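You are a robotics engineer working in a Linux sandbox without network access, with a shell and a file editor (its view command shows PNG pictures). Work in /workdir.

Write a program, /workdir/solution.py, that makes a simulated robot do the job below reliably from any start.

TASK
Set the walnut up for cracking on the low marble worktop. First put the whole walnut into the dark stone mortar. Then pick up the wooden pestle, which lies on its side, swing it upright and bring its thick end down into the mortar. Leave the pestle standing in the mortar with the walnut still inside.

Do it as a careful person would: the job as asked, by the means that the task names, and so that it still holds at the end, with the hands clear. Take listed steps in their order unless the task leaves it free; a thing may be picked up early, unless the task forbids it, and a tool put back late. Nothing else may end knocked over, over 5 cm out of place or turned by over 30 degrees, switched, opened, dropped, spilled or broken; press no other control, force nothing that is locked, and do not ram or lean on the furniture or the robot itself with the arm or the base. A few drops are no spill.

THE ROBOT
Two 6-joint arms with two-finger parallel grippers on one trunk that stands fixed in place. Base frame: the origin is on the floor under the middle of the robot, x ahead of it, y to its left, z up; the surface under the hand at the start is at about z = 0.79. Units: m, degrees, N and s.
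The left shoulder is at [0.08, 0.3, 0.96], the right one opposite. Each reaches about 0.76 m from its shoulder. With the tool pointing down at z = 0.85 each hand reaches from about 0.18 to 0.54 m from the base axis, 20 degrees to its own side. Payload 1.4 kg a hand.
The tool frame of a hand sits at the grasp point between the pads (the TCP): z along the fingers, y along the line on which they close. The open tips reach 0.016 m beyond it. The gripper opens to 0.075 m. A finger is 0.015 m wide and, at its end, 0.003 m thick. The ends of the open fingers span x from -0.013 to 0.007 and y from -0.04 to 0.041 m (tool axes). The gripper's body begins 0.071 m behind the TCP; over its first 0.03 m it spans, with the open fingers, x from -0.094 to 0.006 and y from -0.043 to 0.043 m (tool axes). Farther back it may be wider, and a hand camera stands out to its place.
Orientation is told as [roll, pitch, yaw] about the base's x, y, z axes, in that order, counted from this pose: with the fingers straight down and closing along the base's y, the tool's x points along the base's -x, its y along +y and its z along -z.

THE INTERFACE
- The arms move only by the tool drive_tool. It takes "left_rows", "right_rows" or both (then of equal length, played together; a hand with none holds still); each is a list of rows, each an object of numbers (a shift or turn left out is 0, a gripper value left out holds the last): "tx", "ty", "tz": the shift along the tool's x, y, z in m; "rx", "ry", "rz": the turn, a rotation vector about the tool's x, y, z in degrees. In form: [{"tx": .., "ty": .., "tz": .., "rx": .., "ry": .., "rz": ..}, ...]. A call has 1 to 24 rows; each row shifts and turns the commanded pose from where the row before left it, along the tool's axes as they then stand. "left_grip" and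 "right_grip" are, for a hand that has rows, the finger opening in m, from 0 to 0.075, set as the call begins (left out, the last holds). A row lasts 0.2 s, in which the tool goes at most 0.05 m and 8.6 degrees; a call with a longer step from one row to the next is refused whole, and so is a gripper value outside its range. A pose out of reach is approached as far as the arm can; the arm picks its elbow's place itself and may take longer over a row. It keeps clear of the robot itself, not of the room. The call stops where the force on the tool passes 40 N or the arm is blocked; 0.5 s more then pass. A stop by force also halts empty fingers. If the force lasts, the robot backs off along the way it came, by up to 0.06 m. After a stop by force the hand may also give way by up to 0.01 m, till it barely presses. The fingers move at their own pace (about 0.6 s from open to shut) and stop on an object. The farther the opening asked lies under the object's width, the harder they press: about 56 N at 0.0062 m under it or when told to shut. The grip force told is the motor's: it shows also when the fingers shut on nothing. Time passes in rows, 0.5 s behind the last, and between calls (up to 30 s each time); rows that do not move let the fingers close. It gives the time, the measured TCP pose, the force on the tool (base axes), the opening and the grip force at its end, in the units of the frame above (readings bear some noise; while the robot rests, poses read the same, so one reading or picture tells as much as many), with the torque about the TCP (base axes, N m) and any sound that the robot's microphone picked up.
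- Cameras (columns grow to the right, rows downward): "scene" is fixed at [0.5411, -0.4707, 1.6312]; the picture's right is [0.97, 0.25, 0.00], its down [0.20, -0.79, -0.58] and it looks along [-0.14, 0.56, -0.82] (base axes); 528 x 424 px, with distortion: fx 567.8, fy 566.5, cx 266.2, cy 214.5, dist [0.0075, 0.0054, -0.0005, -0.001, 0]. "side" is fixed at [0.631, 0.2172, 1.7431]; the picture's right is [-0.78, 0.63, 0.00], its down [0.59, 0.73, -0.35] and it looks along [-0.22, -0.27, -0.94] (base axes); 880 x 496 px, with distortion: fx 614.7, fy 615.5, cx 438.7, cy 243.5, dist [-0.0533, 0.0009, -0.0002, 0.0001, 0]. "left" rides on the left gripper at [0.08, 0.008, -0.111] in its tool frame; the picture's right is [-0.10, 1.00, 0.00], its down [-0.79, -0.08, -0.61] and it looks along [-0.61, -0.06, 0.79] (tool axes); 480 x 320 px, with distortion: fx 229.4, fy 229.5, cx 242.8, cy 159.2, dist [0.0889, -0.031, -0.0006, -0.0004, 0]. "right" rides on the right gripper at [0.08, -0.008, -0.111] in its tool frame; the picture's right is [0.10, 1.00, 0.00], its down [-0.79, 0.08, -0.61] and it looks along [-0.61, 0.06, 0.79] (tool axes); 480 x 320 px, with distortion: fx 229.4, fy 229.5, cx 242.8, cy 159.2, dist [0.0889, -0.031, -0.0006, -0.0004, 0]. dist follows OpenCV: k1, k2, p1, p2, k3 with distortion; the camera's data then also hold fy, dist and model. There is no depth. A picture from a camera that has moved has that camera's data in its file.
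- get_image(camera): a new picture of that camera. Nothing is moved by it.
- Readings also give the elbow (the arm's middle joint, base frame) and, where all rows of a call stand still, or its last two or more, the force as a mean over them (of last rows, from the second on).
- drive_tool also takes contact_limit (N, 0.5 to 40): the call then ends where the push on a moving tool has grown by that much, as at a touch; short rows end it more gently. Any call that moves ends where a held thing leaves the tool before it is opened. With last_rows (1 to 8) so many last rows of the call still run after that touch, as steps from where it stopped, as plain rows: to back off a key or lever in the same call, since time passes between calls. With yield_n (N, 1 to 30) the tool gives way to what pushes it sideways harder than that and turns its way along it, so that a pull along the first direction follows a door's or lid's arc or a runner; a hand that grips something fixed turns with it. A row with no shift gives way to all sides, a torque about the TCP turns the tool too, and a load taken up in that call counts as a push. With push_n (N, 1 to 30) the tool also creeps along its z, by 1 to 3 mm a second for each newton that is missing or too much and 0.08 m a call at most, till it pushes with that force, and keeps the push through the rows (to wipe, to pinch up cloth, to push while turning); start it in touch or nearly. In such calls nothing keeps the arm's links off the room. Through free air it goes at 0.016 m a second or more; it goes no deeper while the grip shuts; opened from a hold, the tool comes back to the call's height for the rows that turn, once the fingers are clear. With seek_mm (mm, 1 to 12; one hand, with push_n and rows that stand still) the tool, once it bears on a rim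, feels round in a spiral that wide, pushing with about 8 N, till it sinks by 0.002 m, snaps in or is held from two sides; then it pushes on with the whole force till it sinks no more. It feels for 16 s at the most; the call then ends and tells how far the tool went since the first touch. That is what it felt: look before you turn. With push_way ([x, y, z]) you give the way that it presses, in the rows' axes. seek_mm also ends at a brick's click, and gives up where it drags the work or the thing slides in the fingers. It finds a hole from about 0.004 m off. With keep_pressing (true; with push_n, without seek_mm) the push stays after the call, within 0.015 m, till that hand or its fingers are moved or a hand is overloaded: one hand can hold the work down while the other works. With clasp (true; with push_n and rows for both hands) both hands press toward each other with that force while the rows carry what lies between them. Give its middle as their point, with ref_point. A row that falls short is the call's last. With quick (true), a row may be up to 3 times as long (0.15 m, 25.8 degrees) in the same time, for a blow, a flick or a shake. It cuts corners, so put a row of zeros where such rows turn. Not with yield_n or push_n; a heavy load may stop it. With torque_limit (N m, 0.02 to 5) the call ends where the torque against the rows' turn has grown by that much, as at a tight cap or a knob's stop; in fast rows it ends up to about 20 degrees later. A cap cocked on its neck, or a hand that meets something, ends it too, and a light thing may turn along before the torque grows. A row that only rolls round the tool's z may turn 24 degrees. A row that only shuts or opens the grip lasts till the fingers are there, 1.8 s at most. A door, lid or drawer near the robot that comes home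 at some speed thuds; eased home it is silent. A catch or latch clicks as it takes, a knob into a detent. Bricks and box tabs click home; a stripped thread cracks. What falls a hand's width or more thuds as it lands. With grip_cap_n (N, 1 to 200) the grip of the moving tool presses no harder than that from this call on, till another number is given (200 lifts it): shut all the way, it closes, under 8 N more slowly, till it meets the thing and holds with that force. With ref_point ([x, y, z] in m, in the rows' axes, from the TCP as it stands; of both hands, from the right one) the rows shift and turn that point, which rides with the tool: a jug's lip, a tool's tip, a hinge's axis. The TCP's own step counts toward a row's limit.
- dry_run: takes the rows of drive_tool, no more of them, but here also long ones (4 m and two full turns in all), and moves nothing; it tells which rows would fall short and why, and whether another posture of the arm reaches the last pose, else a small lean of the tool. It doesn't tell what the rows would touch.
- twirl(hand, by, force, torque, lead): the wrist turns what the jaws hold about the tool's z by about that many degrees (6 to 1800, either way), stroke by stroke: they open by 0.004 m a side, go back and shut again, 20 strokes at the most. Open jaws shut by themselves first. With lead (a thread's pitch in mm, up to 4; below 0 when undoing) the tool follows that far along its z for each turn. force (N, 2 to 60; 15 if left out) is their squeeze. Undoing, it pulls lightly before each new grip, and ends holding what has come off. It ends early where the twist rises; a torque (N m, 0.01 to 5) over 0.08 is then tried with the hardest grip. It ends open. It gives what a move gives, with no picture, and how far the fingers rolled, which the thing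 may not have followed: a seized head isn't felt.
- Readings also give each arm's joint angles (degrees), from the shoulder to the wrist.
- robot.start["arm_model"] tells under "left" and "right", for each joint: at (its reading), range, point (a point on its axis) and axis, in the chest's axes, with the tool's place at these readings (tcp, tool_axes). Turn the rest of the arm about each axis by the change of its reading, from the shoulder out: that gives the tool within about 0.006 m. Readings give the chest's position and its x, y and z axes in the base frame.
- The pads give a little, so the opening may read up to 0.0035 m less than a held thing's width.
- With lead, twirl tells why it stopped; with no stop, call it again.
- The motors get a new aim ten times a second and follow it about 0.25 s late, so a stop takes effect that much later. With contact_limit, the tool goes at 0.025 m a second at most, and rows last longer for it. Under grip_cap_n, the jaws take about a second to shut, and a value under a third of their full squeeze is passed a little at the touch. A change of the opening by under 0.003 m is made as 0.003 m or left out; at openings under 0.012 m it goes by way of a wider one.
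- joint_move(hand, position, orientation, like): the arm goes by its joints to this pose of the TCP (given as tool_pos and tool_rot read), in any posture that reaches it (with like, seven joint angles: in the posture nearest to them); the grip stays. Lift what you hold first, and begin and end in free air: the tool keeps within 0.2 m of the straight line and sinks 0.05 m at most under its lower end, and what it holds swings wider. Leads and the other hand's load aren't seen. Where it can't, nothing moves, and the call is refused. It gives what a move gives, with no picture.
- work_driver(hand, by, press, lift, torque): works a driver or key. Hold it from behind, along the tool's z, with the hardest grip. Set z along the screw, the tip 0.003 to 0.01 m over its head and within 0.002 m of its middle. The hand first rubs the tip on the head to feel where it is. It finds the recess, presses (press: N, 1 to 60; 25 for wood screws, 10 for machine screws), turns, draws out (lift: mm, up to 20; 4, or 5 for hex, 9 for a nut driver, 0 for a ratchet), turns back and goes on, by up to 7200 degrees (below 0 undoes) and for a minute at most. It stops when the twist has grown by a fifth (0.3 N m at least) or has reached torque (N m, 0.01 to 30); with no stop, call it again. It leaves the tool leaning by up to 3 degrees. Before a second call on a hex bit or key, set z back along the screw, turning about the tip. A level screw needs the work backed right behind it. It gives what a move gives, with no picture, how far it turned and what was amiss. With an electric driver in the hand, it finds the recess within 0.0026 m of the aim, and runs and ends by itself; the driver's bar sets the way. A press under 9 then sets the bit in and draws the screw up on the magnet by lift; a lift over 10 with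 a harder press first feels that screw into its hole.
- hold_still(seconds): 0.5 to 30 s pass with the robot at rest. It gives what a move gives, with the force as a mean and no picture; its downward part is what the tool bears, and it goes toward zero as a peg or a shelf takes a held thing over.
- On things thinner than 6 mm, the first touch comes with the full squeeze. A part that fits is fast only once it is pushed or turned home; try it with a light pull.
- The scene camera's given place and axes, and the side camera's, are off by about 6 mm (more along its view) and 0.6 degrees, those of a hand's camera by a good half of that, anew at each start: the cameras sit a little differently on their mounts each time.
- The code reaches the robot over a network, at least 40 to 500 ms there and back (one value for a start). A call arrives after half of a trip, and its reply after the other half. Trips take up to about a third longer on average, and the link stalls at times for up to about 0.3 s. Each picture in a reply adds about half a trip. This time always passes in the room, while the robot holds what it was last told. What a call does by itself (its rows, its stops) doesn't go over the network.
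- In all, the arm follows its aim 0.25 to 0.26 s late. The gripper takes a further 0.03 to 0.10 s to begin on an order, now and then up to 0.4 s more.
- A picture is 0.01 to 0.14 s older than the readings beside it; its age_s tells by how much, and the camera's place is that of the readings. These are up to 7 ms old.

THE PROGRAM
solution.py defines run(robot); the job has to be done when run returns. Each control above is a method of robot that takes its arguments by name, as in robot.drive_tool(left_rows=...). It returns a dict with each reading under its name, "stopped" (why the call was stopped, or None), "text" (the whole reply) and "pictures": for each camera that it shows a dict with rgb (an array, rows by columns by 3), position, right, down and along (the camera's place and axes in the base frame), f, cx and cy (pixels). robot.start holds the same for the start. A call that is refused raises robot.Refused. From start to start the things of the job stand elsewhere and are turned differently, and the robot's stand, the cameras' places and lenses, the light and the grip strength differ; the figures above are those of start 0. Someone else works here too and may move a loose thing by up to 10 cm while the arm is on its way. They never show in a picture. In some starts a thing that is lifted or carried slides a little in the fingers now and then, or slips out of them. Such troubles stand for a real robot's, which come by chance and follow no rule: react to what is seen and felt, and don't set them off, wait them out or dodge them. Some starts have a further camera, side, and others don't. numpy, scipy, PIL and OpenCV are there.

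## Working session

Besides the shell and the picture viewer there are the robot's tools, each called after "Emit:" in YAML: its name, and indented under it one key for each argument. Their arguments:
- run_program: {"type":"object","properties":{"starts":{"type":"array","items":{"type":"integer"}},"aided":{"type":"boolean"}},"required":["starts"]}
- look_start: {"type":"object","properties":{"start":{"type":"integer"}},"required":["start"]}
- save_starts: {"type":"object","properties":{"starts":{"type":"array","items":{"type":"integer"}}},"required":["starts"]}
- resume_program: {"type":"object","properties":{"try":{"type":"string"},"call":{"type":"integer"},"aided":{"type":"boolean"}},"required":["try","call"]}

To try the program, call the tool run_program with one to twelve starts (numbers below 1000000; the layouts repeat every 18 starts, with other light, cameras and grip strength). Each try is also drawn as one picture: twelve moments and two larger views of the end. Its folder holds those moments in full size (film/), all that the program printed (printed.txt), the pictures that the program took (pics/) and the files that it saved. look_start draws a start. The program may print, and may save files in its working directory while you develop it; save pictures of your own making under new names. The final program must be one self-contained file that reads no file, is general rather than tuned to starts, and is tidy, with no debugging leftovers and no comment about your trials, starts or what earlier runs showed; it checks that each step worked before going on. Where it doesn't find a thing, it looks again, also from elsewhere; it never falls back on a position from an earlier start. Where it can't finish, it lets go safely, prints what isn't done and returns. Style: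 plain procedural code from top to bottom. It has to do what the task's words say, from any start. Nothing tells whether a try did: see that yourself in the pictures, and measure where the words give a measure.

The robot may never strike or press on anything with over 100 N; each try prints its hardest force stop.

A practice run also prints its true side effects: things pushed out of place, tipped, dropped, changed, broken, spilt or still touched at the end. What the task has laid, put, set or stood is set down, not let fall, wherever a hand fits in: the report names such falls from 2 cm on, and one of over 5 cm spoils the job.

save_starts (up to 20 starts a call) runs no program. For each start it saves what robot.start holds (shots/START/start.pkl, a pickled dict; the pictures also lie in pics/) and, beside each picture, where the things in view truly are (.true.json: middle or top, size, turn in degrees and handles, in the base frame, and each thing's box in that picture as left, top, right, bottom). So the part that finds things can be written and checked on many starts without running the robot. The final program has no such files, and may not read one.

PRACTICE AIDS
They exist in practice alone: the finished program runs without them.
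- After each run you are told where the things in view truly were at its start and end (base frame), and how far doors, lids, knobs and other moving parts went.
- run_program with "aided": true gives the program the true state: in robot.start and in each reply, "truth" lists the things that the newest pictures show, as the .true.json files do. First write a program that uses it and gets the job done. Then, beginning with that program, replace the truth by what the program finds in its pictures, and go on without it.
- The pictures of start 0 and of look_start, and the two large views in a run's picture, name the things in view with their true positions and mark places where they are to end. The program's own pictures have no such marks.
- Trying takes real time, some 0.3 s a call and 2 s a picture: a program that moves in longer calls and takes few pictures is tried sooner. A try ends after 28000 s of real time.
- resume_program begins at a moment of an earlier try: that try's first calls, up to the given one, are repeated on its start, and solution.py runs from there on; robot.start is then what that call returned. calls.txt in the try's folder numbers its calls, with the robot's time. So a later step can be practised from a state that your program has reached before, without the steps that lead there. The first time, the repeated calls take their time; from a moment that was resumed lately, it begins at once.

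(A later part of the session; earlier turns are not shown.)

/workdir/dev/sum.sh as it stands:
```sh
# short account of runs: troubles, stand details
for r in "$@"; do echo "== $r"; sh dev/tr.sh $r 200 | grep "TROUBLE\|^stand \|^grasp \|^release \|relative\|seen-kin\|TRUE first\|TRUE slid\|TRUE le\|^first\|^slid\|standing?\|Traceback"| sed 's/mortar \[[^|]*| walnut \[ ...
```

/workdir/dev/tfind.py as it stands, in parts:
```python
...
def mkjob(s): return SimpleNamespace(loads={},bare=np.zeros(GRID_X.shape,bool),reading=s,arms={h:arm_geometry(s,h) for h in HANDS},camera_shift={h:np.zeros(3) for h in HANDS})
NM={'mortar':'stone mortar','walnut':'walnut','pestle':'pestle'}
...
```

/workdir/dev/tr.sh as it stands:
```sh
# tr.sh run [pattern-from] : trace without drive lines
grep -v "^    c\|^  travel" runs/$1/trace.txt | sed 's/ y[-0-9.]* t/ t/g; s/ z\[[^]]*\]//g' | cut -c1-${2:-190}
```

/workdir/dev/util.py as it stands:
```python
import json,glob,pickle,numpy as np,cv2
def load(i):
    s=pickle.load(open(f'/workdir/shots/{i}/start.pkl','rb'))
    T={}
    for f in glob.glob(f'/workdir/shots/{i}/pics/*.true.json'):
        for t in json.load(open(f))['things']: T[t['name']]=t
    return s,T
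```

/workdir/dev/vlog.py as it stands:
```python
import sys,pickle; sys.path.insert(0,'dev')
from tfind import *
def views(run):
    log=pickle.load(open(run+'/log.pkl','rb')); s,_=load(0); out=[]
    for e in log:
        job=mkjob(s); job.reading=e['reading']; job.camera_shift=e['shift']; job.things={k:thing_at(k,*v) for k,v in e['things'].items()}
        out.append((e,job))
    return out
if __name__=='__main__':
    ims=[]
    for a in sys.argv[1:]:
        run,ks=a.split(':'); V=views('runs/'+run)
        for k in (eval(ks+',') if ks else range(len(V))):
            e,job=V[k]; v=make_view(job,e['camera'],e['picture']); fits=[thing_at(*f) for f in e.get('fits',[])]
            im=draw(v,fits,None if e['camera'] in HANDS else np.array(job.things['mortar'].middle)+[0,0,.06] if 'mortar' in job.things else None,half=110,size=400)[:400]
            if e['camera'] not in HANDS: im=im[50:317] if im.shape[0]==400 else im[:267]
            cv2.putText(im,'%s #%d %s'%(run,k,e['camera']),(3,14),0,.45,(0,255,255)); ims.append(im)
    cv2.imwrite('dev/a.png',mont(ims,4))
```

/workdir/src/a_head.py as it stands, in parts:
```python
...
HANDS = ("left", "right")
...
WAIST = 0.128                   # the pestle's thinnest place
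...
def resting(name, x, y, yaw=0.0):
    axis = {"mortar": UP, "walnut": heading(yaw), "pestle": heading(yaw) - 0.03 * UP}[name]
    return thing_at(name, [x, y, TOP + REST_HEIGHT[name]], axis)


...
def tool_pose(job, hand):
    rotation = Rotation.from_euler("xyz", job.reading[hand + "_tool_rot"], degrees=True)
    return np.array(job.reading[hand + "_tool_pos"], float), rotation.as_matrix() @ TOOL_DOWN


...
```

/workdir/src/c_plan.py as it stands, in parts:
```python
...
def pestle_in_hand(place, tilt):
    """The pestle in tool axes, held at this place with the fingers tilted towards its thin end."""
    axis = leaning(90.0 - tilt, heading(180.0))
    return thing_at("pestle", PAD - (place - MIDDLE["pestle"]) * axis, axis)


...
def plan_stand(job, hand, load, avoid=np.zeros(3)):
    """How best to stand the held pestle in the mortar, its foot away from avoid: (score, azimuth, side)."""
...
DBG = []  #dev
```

```bash
cd /workdir; sh dev/sum.sh 011_start1{0,1,2,3,4,5,6} 2>/dev/null || bash -c 'sh dev/sum.sh 011_start1{0,1,2,3,4,5,6}'; sh dev/tr.sh 011_start17 170 | grep -v "^scene\|^still\|^located\|^load\|^\[" | sed -n 1,45p
```

```text
== 011_start10
release 0.8885000000000001 [45.0, 0.01, 0.006] [ 0.6842 -0.1152  0.8899]
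grasp (-inf, None) False
grasp ((6.589871747423555), (0.128)) 0.0
stand 3.85 [0.0, 120.0, 23.0, 0.028] [ 0.18 -0.36 -0.  ]
  err: kin [-6.  8. 24.] seen [ -0. -17.  13.] tilt kin 0.8 seen 1.8 true 1
TRUE first touch [0.005 0.01  0.03 ] #29 pestle [0.687, -0.08, 0.936] t5 |
TRUE slid [0.005 0.004 0.018] #30 pestle [0.686, -0.085, 0.924] t6 |
TRUE slid [ 0.01  -0.001  0.018] #31 pestle [0.688, -0.086, 0.924] t4 |
TRUE slid [ 0.015 -0.005  0.019] #32 pestle [0.689, -0.087, 0.924] t3 |
stand 4.83 [0.0, -90.0, 32.0, 0.038] [0.09 1.5  0.  ]
  err: kin [ -1. -19.  14.] seen [ -1. -12.   6.] tilt kin 0.5 seen 1.5 true 1
TRUE first touch [-0.004 -0.032  0.033] #34 pestle [0.674, -0.12, 0.946] t1 |
TRUE slid [ 0.001 -0.031  0.033] #35 pestle [0.674, -0.12, 0.945] t1 |
TRUE slid [ 0.004 -0.032  0.033] #36 pestle [0.674, -0.12, 0.945] t1 |
TRUE slid [ 0.006 -0.032  0.034] #37 pestle [0.675, -0.119, 0.945] t1 |
stand 5.03 [0.0, 90.0, 30.0, 0.05] [-0.83 -1.25  0.  ]
  err: kin [  5. -15.   7.] seen [-1. -4.  0.] tilt kin 0.6 seen 6.7 true 7
TRUE first touch [0.019 0.011 0.01 ] #39 pestle [0.698, -0.09, 0.929] t1 |
TRUE slid [0.023 0.008 0.011] #40 pestle [0.698, -0.09, 0.929] t0 |
TRUE slid [0.024 0.004 0.011] #41 pestle [0.698, -0.09, 0.928] t0 |
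TRUE slid [0.026 0.001 0.01 ] #42 pestle [0.697, -0.09, 0.927] t0 |
TRUE leaned #43 pestle [0.717, -0.082, 0.921] t19 |
TRUE let go #44 pestle [0.718, -0.085, 0.912] t25 |
standing? [0.91 0.89] #45 pestle [ 0.7114 -0.0862  0.9004] [0.5  0.29 0.82] q 0.89 vs truth [ -7.  -1. -12.]
== 011_start11
release 0.8885000000000001 [55.0, 0.015, 0.007] [ 0.6942 -0.0283  0.8925]
standing? [0.   0.79] #13 pestle [ 0.679  -0.084   0.9137] [-0.03 -0.29  0.96] q 0.00 vs truth [  79. -184.  107.]
grasp (-inf, None) False
TROUBLE the pestle is no longer where it was seen
grasp (-inf, None) False
grasp ((6.616666666666667), (0.128)) 0.0
stand 3.93 [0.0, 60.0, 29.0, 0.028] [-0.72  0.36 -0.  ]
  err: kin [-12.   2.  30.] seen [ -2. -15.  21.] tilt kin 0.9 seen 2.4 true 4
TRUE first touch [ 0.025 -0.003  0.033] #34 pestle [0.705, -0.018, 0.93] t2 |
TRUE slid [ 0.025 -0.006  0.027] #35 pestle [0.703, -0.019, 0.925] t2 |
TRUE slid [ 0.028 -0.008  0.028] #36 pestle [0.702, -0.019, 0.925] t1 |
TRUE slid [ 0.029 -0.009  0.028] #37 pestle [0.701, -0.019, 0.924] t1 |
stand 5.01 [0.0, -120.0, 25.0, 0.035] [1.28 0.78 0.  ]
  err: kin [ -1. -16.  23.] seen [  1. -11.  15.] tilt kin 1.1 seen 0.5 true 1
TRUE first touch [-0.008 -0.023  0.045] #39 pestle [0.67, -0.039, 0.949] t4 |
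TRUE slid [-0.009 -0.019  0.013] #40 pestle [0.677, -0.042, 0.918] t10 |
TRUE slid [-0.003 -0.022  0.012] #41 pestle [0.678, -0.043, 0.918] t9 |
TRUE slid [ 0.004 -0.025  0.013] #42 pestle [0.68, -0.043, 0.918] t8 |
TRUE leaned #43 pestle [0.669, -0.059, 0.916] t16 |
TRUE let go #44 pestle [0.656, -0.06, 0.912] t25 |
standing? [0.71 0.93] #45 pestle [ 0.6404 -0.0556  0.9121] [-0.28 -0.2   0.94] q 0.71 vs truth [-17.   5.   0.]
== 011_start12
release 0.8965000000000001 [55.0, 0.01, 0.009] [ 0.6983 -0.0417  0.8998]
grasp (-inf, None) False
TROUBLE the pestle is no longer where it was seen
standing? [ 0.3  -0.07] #21 pestle [ 0.6908 -0.0939  0.9137] [-0.17 -0.24  0.96] q -0.07 vs truth [  83. -284.  107.]
grasp (-inf, None) False
TROUBLE the pestle is no longer where it was seen
standing? [ 0.29 -0.04] #29 pestle [ 0.6908 -0.0939  0.9137] [-0.17 -0.24  0.96] q -0.04 vs truth [  84. -279.  107.]
grasp (-inf, None) False
grasp ((6.616666666666667), (0.128)) 0.0
stand 4.04 [0.0, -60.0, 39.0, 0.025] [-0.54  0.18 -0.  ]
  err: kin [-0.  5. -2.] seen [-2. -9. -6.] tilt kin 0.9 seen 1.6 true 2
TRUE first touch [ 0.028 -0.013  0.007] #50 pestle [0.725, -0.048, 0.933] t1 |
TRUE slid [ 0.029 -0.01  -0.001] #51 pestle [0.723, -0.049, 0.924] t2 |
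TRUE leaned #52 pestle [0.742, -0.054, 0.916] t20 |
TRUE let go #53 pestle [0.742, -0.053, 0.915] t19 |
standing? [0.88 0.9 ] #54 pestle [ 0.7403 -0.018   0.9137] [0.25 0.15 0.96] q 0.88 vs truth [-2. 35. -1.]
== 011_start13
release 0.8685 [30.0, 0.015, 0.008] [ 0.6235 -0.1521  0.8739]
grasp ((4.6386948101865), (0.128)) 19.999999999999993
grasp ((6.616666666666667), (0.128)) 0.0
stand 4.14 [0.0, -120.0, 26.0, 0.026] [ 0.54  0.36 -0.  ]
  err: kin [-6.  9. 10.] seen [-2. -2.  1.] tilt kin 1.0 seen 1.7 true 2
TRUE first touch [-0.015 -0.015  0.001] #28 pestle [0.598, -0.162, 0.918] t1 |
TRUE leaned #29 pestle [0.582, -0.172, 0.916] t15 |
TRUE let go #30 pestle [0.579, -0.174, 0.915] t17 |
standing? [0.81 0.99] #31 pestle [ 0.5822 -0.1795  0.9151] [-0.2  -0.14  0.97] q 0.81 vs truth [ 3. -6.  0.]
== 011_start14
release 0.8925000000000001 [60.0, 0.02, 0.008] [ 0.7025 -0.0022  0.8955]
grasp (-inf, None) False
grasp ((6.616666666666667), (0.128)) 0.0
stand 4.74 [0.0, 90.0, 38.0, 0.028] [-0.54 -1.08 -0.  ]
  err: kin [ 3.  2. 13.] seen [2. 9. 4.] tilt kin 0.8 seen 1.5 true 2
TRUE first touch [0.023 0.017 0.003] #28 pestle [0.705, 0.004, 0.918] t2 |
TRUE leaned #29 pestle [0.718, 0.022, 0.916] t16 |
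TRUE let go #30 pestle [0.72, 0.024, 0.915] t18 |
standing? [0.97 0.93] #31 pestle [0.7103 0.0294 0.9121] [0.25 0.23 0.94] q 0.93 vs truth [-10.   5.  -3.]
== 011_start15
release 0.8805000000000001 [45.0, 0.02, 0.006] [0.6289 0.0278 0.8809]
grasp ((4.830326332049278), (0.128)) 9.999999999999975
grasp ((6.616666666666667), (0.128)) 0.0
stand 3.83 [-30.0, 30.0, 33.0, 0.025] [-0.54  0.36 -0.  ]
  err: kin [13.  8. -6.] seen [ -2.  11. -14.] tilt kin 0.9 seen 4.1 true 2
TRUE first touch [ 0.028 -0.005  0.01 ] #28 pestle [0.644, 0.01, 0.942] t5 |
TRUE slid [ 0.026 -0.006 -0.001] #29 pestle [0.639, 0.01, 0.931] t6 |
TRUE leaned #30 pestle [0.661, 0.007, 0.915] t22 |
TRUE let go #31 pestle [0.657, 0.024, 0.915] t18 |
standing? [0.93 0.94] #32 pestle [0.656  0.0151 0.9151] [0.24 0.   0.97] q 0.93 vs truth [-1. -9.  0.]
== 011_start16
release 0.8605 [20.0, 0.005, 0.006] [ 0.5484 -0.1737  0.8677]
grasp ((6.424848112712304), (0.128)) 9.999999999999975
stand 3.53 [0.0, 90.0, 20.0, 0.023] [ 0.   -0.18 -0.  ]
  err: kin [-2. 13. 10.] seen [-0.  7.  2.] tilt kin 0.8 seen 2.6 true 4
TRUE first touch [0.022 0.011 0.001] #21 pestle [0.565, -0.163, 0.918] t4 |
TRUE leaned #22 pestle [0.583, -0.15, 0.915] t17 |
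TRUE let go #23 pestle [0.58, -0.142, 0.914] t20 |
standing? [0.97 0.93] #24 pestle [ 0.5839 -0.148   0.9121] [0.23 0.25 0.94] q 0.93 vs truth [ 4. -6. -2.]
TRUE survey #0 mortar [0.471, -0.015, 0.848] t0 | walnut [0.595, -0.103, 0.806] t0 | pestle [0.55, 0.2, 0.807] t92 |
close #1 walnut [ 0.6025 -0.0986  0.8131] [ 0.74 -0.67  0.03] q 0.97 seen 1.00 fill 0.92 apart 1.00 strain 1.5 vs truth [8. 4. 7.]
follow #3 walnut [ 0.5963 -0.1021  0.8174] [ 0.73 -0.68  0.04] q 1.00 seen 1.00 fill 0.93 apart 1.00 strain 1.1 vs truth [ 1.  1. 11.]
follow #4 walnut [ 0.5929 -0.1031  0.818 ] [ 0.74 -0.67  0.05] q 1.00 seen 1.00 fill 0.90 apart 1.00 strain 0.2 vs truth [-2. -0. 12.]
follow #5 walnut [ 0.5917 -0.1034  0.8173] [ 0.76 -0.65  0.05] q 1.00 seen 1.00 fill 0.89 apart 1.00 strain 0.2 vs truth [-3. -0. 11.]
follow #6 walnut [ 0.5909 -0.1026  0.8167] [ 0.77 -0.64  0.05] q 1.00 seen 1.00 fill 0.88 apart 1.00 strain 0.2 vs truth [-4.  0. 11.]
target [ 0.5876 -0.1038  0.8217] [ 0.5879 -0.1044  0.8182]
held #7 walnut [ 0.6012 -0.1     0.8492] [0.94 0.35 0.06] q 0.92 seen 0.53 fill 0.91 apart 1.00 strain 0.8 vs truth [-3.  2. 10.]
left #10 mortar [ 0.4716 -0.0103  0.8504] [-0.   -0.02  1.  ] q 0.92 seen 0.84 fill 0.94 apart 0.97 strain 0.6 vs truth [1. 5. 2.]
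close #11 mortar [ 0.4863 -0.0136  0.8623] [-0.07 -0.    1.  ] q 0.57 seen 0.81 fill 1.00 apart 0.83 strain 1.6 vs truth [15.  1. 14.]
held #12 walnut [ 0.3261 -0.1146  0.9476] [0.61 0.43 0.66] q 0.86 seen 0.51 fill 0.87 apart 0.76 strain 0.6 vs truth [-2.  0.  8.]
release inf [15.0, -0.025, -0.031] [ 0.4591 -0.0313  0.8439]
TROUBLE the right hand cannot reach into the mortar
rest [[0.42, -0.2, 0.81], 15.0, (3.08), np.float32(1.0)] [ 0.4123 -0.2016  0.8078]
TRUE laid #13 mortar [0.471, -0.015, 0.848] t0 | walnut [0.425, -0.199, 0.806] t0 | pestle [0.55, 0.2, 0.807] t92 |
TRUE survey #14 mortar [0.471, -0.015, 0.848] t0 | walnut [0.426, -0.199, 0.806] t0 | pestle [0.55, 0.2, 0.807] t92 |
close #15 walnut [ 0.4322 -0.2003  0.8087] [-0.64  0.77 -0.  ] q 0.88 seen 1.00 fill 0.90 apart 1.00 strain 1.0 vs truth [ 6. -1.  3.]
follow #17 walnut [ 0.4277 -0.2009  0.8114] [-0.66  0.75  0.  ] q 0.97 seen 1.00 fill 0.93 apart 1.00 strain 0.7 vs truth [ 2. -2.  5.]
follow #18 walnut [ 0.4258 -0.2     0.8127] [-0.67  0.74  0.01] q 1.00 seen 1.00 fill 0.91 apart 1.00 strain 0.3 vs truth [-0. -1.  7.]
follow #19 walnut [ 0.424  -0.1979  0.8128] [-0.67  0.74  0.01] q 1.00 seen 1.00 fill 0.89 apart 1.00 strain 0.1 vs truth [-2.  1.  7.]
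target [ 0.423  -0.1981  0.8188] [ 0.4255 -0.2015  0.8188]
held #20 walnut [ 0.4389 -0.1989  0.8457] [0.96 0.26 0.1 ] q 1.00 seen 0.55 fill 0.90 apart 1.00 strain 1.1 vs truth [1. 2. 6.]
close #22 mortar [ 0.4829 -0.0102  0.8523] [-0.02  0.02  1.  ] q 0.72 seen 0.83 fill 0.79 apart 0.88 strain 1.2 vs truth [12.  5.  4.]
held #23 walnut [ 0.445  -0.0297  0.9771] [0.79 0.55 0.26] q 0.83 seen 0.55 fill 0.89 apart 0.49 strain 0.9 vs truth [5. 4. 6.]
release 0.8645 [15.0, 0.0, 0.007] [ 0.4757 -0.0134  0.8719]
TRUE at release #26 mortar [0.471, -0.015, 0.848] t0 | walnut [0.477, -0.016, 0.858] t15 | pestle [0.55, 0.2, 0.807] t92 |
TRUE survey #27 mortar [0.472, -0.015, 0.848] t0 | walnut [0.481, -0.013, 0.836] t0 | pestle [0.55, 0.2, 0.807] t92 |
inside [ 0.012 -0.     0.   ] 0.82 0.98
close #30 pestle [0.5494 0.2041 0.8051] [ 1.    0.01 -0.04] q 0.97 seen 1.00 fill 0.90 apart 0.98 strain 1.4 vs truth [-1.  4. -2.]
grasp (-inf, None) False
follow #32 pestle [0.5546 0.2021 0.8044] [ 1.    0.02 -0.04] q 0.94 seen 0.78 fill 0.95 apart 0.95 strain 0.3 vs truth [ 5.  2. -3.]
follow #33 pestle [0.5547 0.2007 0.8051] [ 1.    0.02 -0.04] q 0.88 seen 0.71 fill 0.94 apart 0.91 strain 0.4 vs truth [ 5.  1. -2.]
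follow #34 pestle [0.5547 0.1993 0.8051] [ 1.    0.01 -0.04] q 0.85 seen 0.67 fill 0.94 apart 0.84 strain 0.1 vs truth [ 5. -1. -2.]
target [0.5452 0.1992 0.8112] [0.5468 0.2019 0.8137]
held #35 pestle [0.5613 0.2022 0.8341] [1.   0.02 0.01] q 0.89 seen 0.44 fill 0.94 apart 0.99 strain 1.0 vs truth [4. 0. 0.]
TROUBLE there is no free place for the pestle
rest [[0.44, 0.2, 0.81], -75.0, (3.08), np.float32(0.8)] [0.4295 0.236  0.8124]
TRUE laid #36 mortar [0.472, -0.015, 0.848] t0 | walnut [0.481, -0.013, 0.836] t0 | pestle [0.43, 0.238, 0.806] t92 |
TRUE survey #37 mortar [0.472, -0.015, 0.848] t0 | walnut [0.481, -0.013, 0.836] t0 | pestle [0.43, 0.238, 0.806] t92 |
standing? [0.28 0.21] #37 pestle [0.4916 0.0066 0.9001] [0.62 0.2  0.75] q 0.21 vs truth [  62. -231.   94.]
standing? [0.14 0.21] #39 pestle [0.4934 0.0023 0.9026] [0.6  0.35 0.72] q 0.14 vs truth [  63. -236.   97.]
standing? [0.27 0.12] #41 pestle [ 0.4994 -0.0036  0.905 ] [0.59 0.43 0.68] q 0.12 vs truth [  69. -242.   99.]
left #43 pestle [0.4289 0.2412 0.8068] [ 0.26 -0.97 -0.04] q 1.00 seen 0.32 fill 0.94 apart 0.88 strain 0.3 vs truth [-1.  3.  1.]
standing? [0.28 0.19] #43 pestle [0.4916 0.0066 0.9001] [0.62 0.2  0.75] q 0.19 vs truth [  62. -231.   94.]
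inside [ 0.012 -0.     0.   ] 0.88 0.98
```

```bash
cd /workdir && for s in 11 12; do sh dev/tr.sh 011_start$s 170 | grep -B7 "TROUBLE" | grep -v "^still\|^load\|^\[" ; done;  python3 dev/vlog.py 011_start11:15,17,18,19 011_start12:19,20,27,28 011_start17:8,11,37,43
```

```text
located True #13 walnut [ 0.6717 -0.0334  0.836 ] [1. 0. 0.] q 0.00 vs truth [-0. -4.  1.]
close #14 pestle [0.6158 0.0862 0.8105] [1.   0.03 0.  ] q 0.91 seen 1.00 fill 0.89 apart 0.94 strain 1.1 vs truth [ 16. -14.   3.]
grasp (-inf, None) False
follow #16 pestle [0.6074 0.087  0.809 ] [ 1.    0.06 -0.01] q 0.59 seen 0.63 fill 0.83 apart 0.72 strain 0.5 vs truth [  7. -13.   2.]
follow #17 pestle [0.6073 0.0881 0.808 ] [ 1.    0.05 -0.01] q 0.54 seen 0.53 fill 0.85 apart 0.80 strain 0.6 vs truth [  7. -12.   1.]
follow #18 pestle [0.6068 0.0934 0.8065] [ 1.    0.07 -0.01] q 0.28 seen 0.97 fill 0.71 apart 0.62 strain 0.9 vs truth [ 7. -7. -1.]
TROUBLE the pestle is no longer where it was seen
located True #15 walnut [ 0.6955 -0.0476  0.836 ] [1. 0. 0.] q 0.00 vs truth [ 10. -10.   2.]
close #16 pestle [0.5881 0.0997 0.7985] [ 0.99 -0.04 -0.1 ] q 0.76 seen 0.81 fill 0.87 apart 1.00 strain 1.5 vs truth [-12.  -0.  -9.]
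grasp (-inf, None) False
follow #18 pestle [0.5916 0.1031 0.7977] [ 0.99 -0.03 -0.11] q 0.77 seen 0.69 fill 0.85 apart 1.00 strain 0.4 vs truth [-8.  3. -9.]
follow #19 pestle [0.5917 0.1075 0.7977] [ 0.99  0.   -0.11] q 0.48 seen 0.81 fill 0.72 apart 0.98 strain 0.3 vs truth [-8.  7. -9.]
follow #20 pestle [0.5918 0.1068 0.7989] [ 0.99 -0.03 -0.11] q 0.26 seen 0.92 fill 0.54 apart 0.96 strain 0.7 vs truth [-8.  7. -8.]
TROUBLE the pestle is no longer where it was seen
--
located True #23 walnut [ 0.6985 -0.0475  0.836 ] [1. 0. 0.] q 0.00 vs truth [ 13. -10.   2.]
close #24 pestle [0.5815 0.1897 0.8056] [ 0.98 -0.19 -0.04] q 0.76 seen 0.74 fill 0.87 apart 0.99 strain 0.7 vs truth [-26.  -0.  -1.]
grasp (-inf, None) False
follow #26 pestle [0.5921 0.1932 0.8049] [ 0.98 -0.19 -0.06] q 0.64 seen 0.81 fill 0.76 apart 1.00 strain 0.5 vs truth [-16.   3.  -2.]
follow #27 pestle [0.5925 0.1953 0.8052] [ 0.97 -0.22 -0.06] q 0.52 seen 0.74 fill 0.75 apart 0.99 strain 0.2 vs truth [-15.   5.  -2.]
follow #28 pestle [0.5929 0.1971 0.8058] [ 0.98 -0.19 -0.06] q 0.44 seen 0.71 fill 0.70 apart 1.00 strain 0.4 vs truth [-15.   7.  -1.]
TROUBLE the pestle is no longer where it was seen
```

View /workdir/dev/a.png

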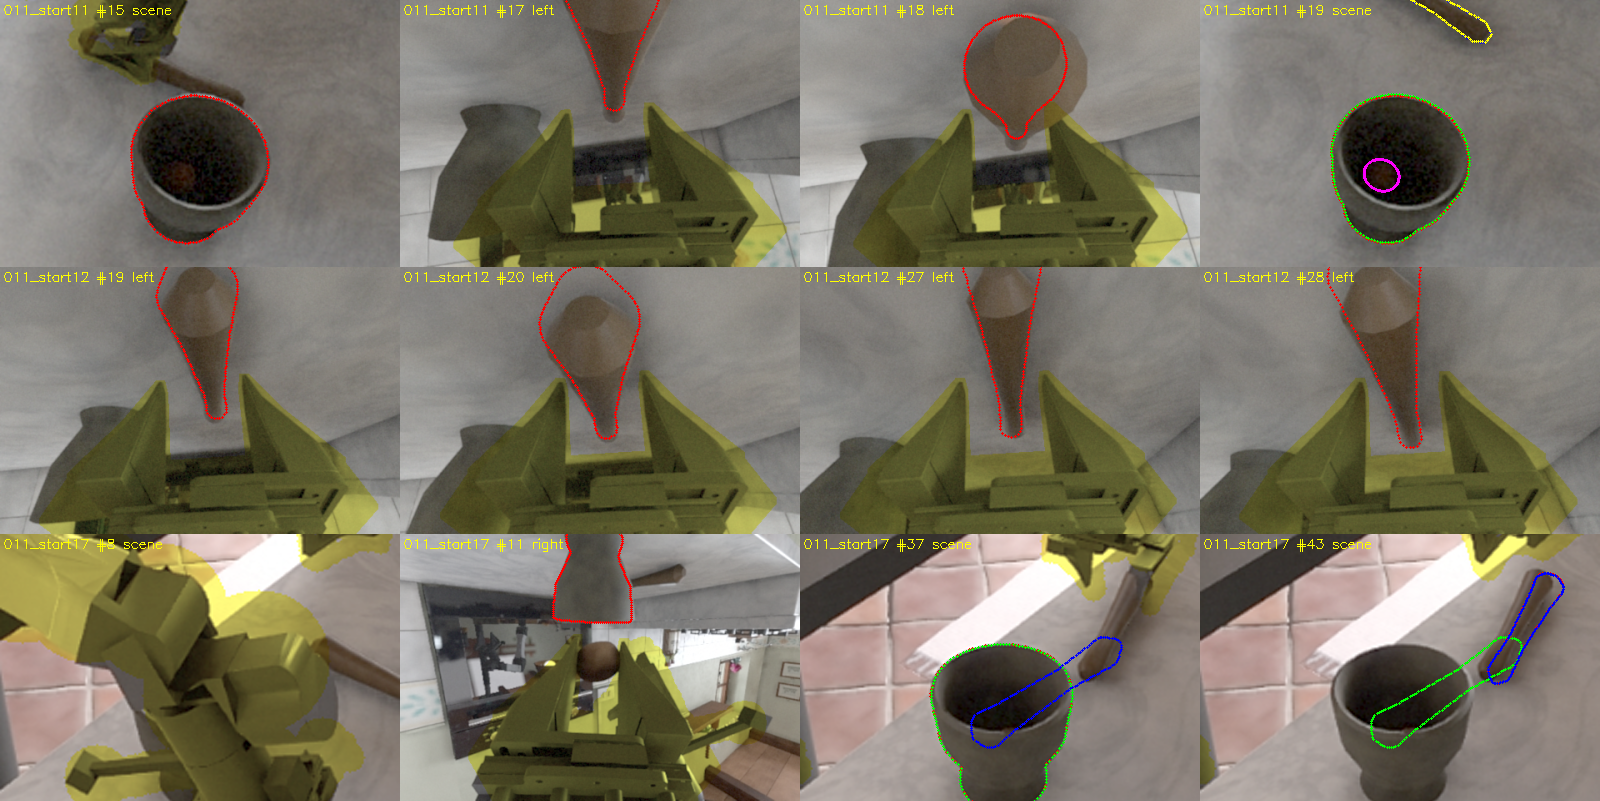

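```bash
cd /workdir && for s in 11 12; do grep -A5 "TROUBLE" runs/011_start$s/trace.txt | cut -c1-220; done; python3 - <<'E'
import sys; sys.path.insert(0,'dev')
from tfind import *
exec(open('src/c_plan.py').read())
s,T=load(17); job=mkjob(s); job.things={n:resting(n,*T[NM[n]]['centre'][:2]) for n in NM}; del job.things['pestle']; del job.things['walnut']
for h in HANDS:
    print(h,plan_stand(job,h,pestle_in_hand(WAIST,0)),DBG, job.arms[h].ranges.tolist())
E
```

```text
TROUBLE the pestle is no longer where it was seen
  travel 3 -0.004 [0.014 0.061]
    c42 t66 l n13  -> [0.4132, 0.2994, 0.9277] [1.2, -9.6, -0.3] gap 0.0600 F[6.2, -0.5, 0.2] 
    c43 t67 l n2  -> [0.4071, 0.2993, 0.9403] [0.4, -10.4, -0.8] gap 0.0600 F[4.0, -0.3, 0.6] 
TRUE survey #19 mortar [0.685, -0.032, 0.848] y-156.0 t0 z[0.79, 0.906] | walnut [0.672, -0.029, 0.835] y14.0 t132 z[0.81, 0.86] | pestle [0.615, 0.231, 0.807] y77.0 t92 z[0.782, 0.831] |
scene #19 mortar [ 0.6834 -0.039   0.8458] [ 0. -0.  1.] q 0.99 seen 1.00 fill 0.89 apart 1.00 strain 0.6 vs truth [-2. -7. -2.]
TROUBLE the pestle is no longer where it was seen
  travel 2 -0.001 [-0.006  0.059]
    c44 t68 l n19  -> [0.4028, 0.3036, 0.9411] [0.5, -10.2, 0.6] gap 0.0600 F[-2.4, -0.5, -0.3] 
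  travel 1 -0.037 [0.078 0.133]
    c45 t72 r n17  -> [0.41, -0.2943, 0.9342] [0.4, -10.1, 0.0] gap 0.0441 F[6.8, 1.3, 0.9] 
TRUE survey #21 mortar [0.7, -0.043, 0.848] y94.0 t0 z[0.79, 0.906] | walnut [0.685, -0.038, 0.834] y110.0 t90 z[0.814, 0.854] | pestle [0.608, 0.19, 0.807] y-98.0 t92 z[0.777, 0.836] |
--
TROUBLE the pestle is no longer where it was seen
  travel 1 -0.002 [0.007 0.059]
    c60 t97 l n17  -> [0.4034, 0.3014, 0.9365] [0.3, -8.8, -0.5] gap 0.0600 F[6.8, -0.7, 1.4] 
  travel 1 -0.036 [0.077 0.133]
    c61 t101 r n17  -> [0.4099, -0.2946, 0.9359] [0.1, -9.7, 0.0] gap 0.0441 F[5.8, 0.3, 1.0] 
TRUE survey #29 mortar [0.7, -0.043, 0.848] y94.0 t0 z[0.79, 0.906] | walnut [0.685, -0.038, 0.834] y110.0 t90 z[0.814, 0.854] | pestle [0.607, 0.185, 0.807] y-98.0 t92 z[0.779, 0.835] |
left (np.float64(3.475345334660054), np.float64(-37.47617956136138), np.float64(-97.47617956136138)) [0.0, -60.0, 20.0, 0.027] [[-88.0, 118.0], [2.0, 175.0], [-88.0, 88.0], [-88.0, 88.0], [-118.0, 118.0]]
right (np.float64(3.3506276403080286), np.float64(34.72921028174893), np.float64(94.72921028174892)) [0.0, 60.0, 18.0, 0.027] [[-88.0, 118.0], [2.0, 175.0], [-88.0, 88.0], [-88.0, 88.0], [-118.0, 118.0]]
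```

```bash
cd /workdir && python3 - <<'E'
import sys; sys.path.insert(0,'dev')
from vlog import *
exec(open('src/c_plan.py').read())
V=views('runs/011_start17')
for k in (27,28,29,30):
    e,job=V[k]; print(k,e['camera'],{n:t.middle.round(3).tolist() for n,t in job.things.items()},[tool_pose(job,h)[0].tolist() for h in HANDS])
    for h in HANDS: print('  ',h,plan_stand(job,h,pestle_in_hand(WAIST,0))[0],DBG)
E
grep -n -A14 "TRUE survey #27" runs/011_start17/trace.txt | cut -c1-200
```

```text
27 scene {'mortar': [0.483, -0.01, 0.852], 'pestle': [0.539, 0.202, 0.806]} [[0.4089, 0.2977, 0.9446], [0.4063, -0.2986, 0.9439]]
   left 3.506538414090221 [0.0, -60.0, 20.0, 0.027]
   right 3.4371284096858408 [0.0, 60.0, 19.0, 0.027]
28 right {'mortar': [0.463, -0.016, 0.848], 'pestle': [0.539, 0.202, 0.806]} [[0.4088, 0.2978, 0.9446], [0.4258, -0.0009, 0.993]]
   left -inf [-60.0, -180.0, -109.0, -0.02]
   right 3.3333333333333335 [30.0, -60.0, 21.0, 0.027]
29 scene {'mortar': [0.463, -0.016, 0.848], 'pestle': [0.539, 0.202, 0.806]} [[0.4088, 0.2978, 0.9446], [0.4258, -0.0009, 0.993]]
   left -inf [-60.0, -180.0, -109.0, -0.02]
   right 3.3333333333333335 [30.0, -60.0, 21.0, 0.027]
30 left {'mortar': [0.463, -0.016, 0.848], 'pestle': [0.539, 0.202, 0.806], 'walnut': [0.475, -0.016, 0.836]} [[0.4895, 0.2113, 0.944], [0.4257, -0.0007, 0.993]]
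   left -inf [-60.0, -180.0, -109.0, -0.02]
   right 3.3333333333333335 [30.0, -60.0, 21.0, 0.027]
94:TRUE survey #27 mortar [0.472, -0.015, 0.848] y-75.0 t0 z[0.79, 0.906] | walnut [0.481, -0.013, 0.836] y163.0 t0 z[0.82, 0.851] | pestle [0.55, 0.2, 0.807] y0.0 t92 z[0.785, 0.828] |
95-scene #27 mortar [ 0.4634 -0.0158  0.849 ] [ 0. -0.  1.] q 0.97 seen 1.00 fill 0.95 apart 1.00 strain 1.4 vs truth [-9. -1.  1.]
96-located False #27 mortar [ 0.4634 -0.0158  0.848 ] [0. 0. 1.] q 0.00 vs truth [-9. -1.  0.]
97-scene #27 pestle [0.5385 0.2024 0.8061] [ 1.   -0.   -0.03] q 0.63 seen 1.00 fill 0.75 apart 1.00 strain 0.2 vs truth [-11.   2.  -1.]
98-located False #27 pestle [0.5385 0.2024 0.8065] [ 1.   -0.   -0.03] q 0.00 vs truth [-11.   2.  -1.]
99-  travel 1 -0.027 [0.137 0.06 ]
100-    c62 t96 r n18  -> [0.4258, -0.0009, 0.993] [10.7, 2.6, -69.1] gap 0.0418 F[-2.0, -2.6, -1.8] 
101-inside [ 0.012 -0.     0.   ] 0.82 0.98
102-located True #29 walnut [ 0.4754 -0.0158  0.836 ] [1. 0. 0.] q 0.00 vs truth [-6. -3.  0.]
103-  travel 1 -0.031 [0.057 0.102]
104-    c65 t99 l n9  -> [0.4895, 0.2113, 0.944] [-0.3, -10.7, -11.3] gap 0.0751 F[-8.4, 2.2, -2.5] 
105-close #30 pestle [0.5494 0.2041 0.8051] [ 1.    0.01 -0.04] q 0.97 seen 1.00 fill 0.90 apart 0.98 strain 1.4 vs truth [-1.  4. -2.]
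106-grasp (-inf, None) False
107-    c67 t101 l n4 {'left_grip': 0.06, 'grip_cap_n': 200} -> [0.49, 0.2112, 0.9432] [-0.4, -10.4, -11.3] gap 0.0599 F[-5.9, 1.4, -1.4] 
108-  travel 1 -0.012 [0.103 0.038]
```

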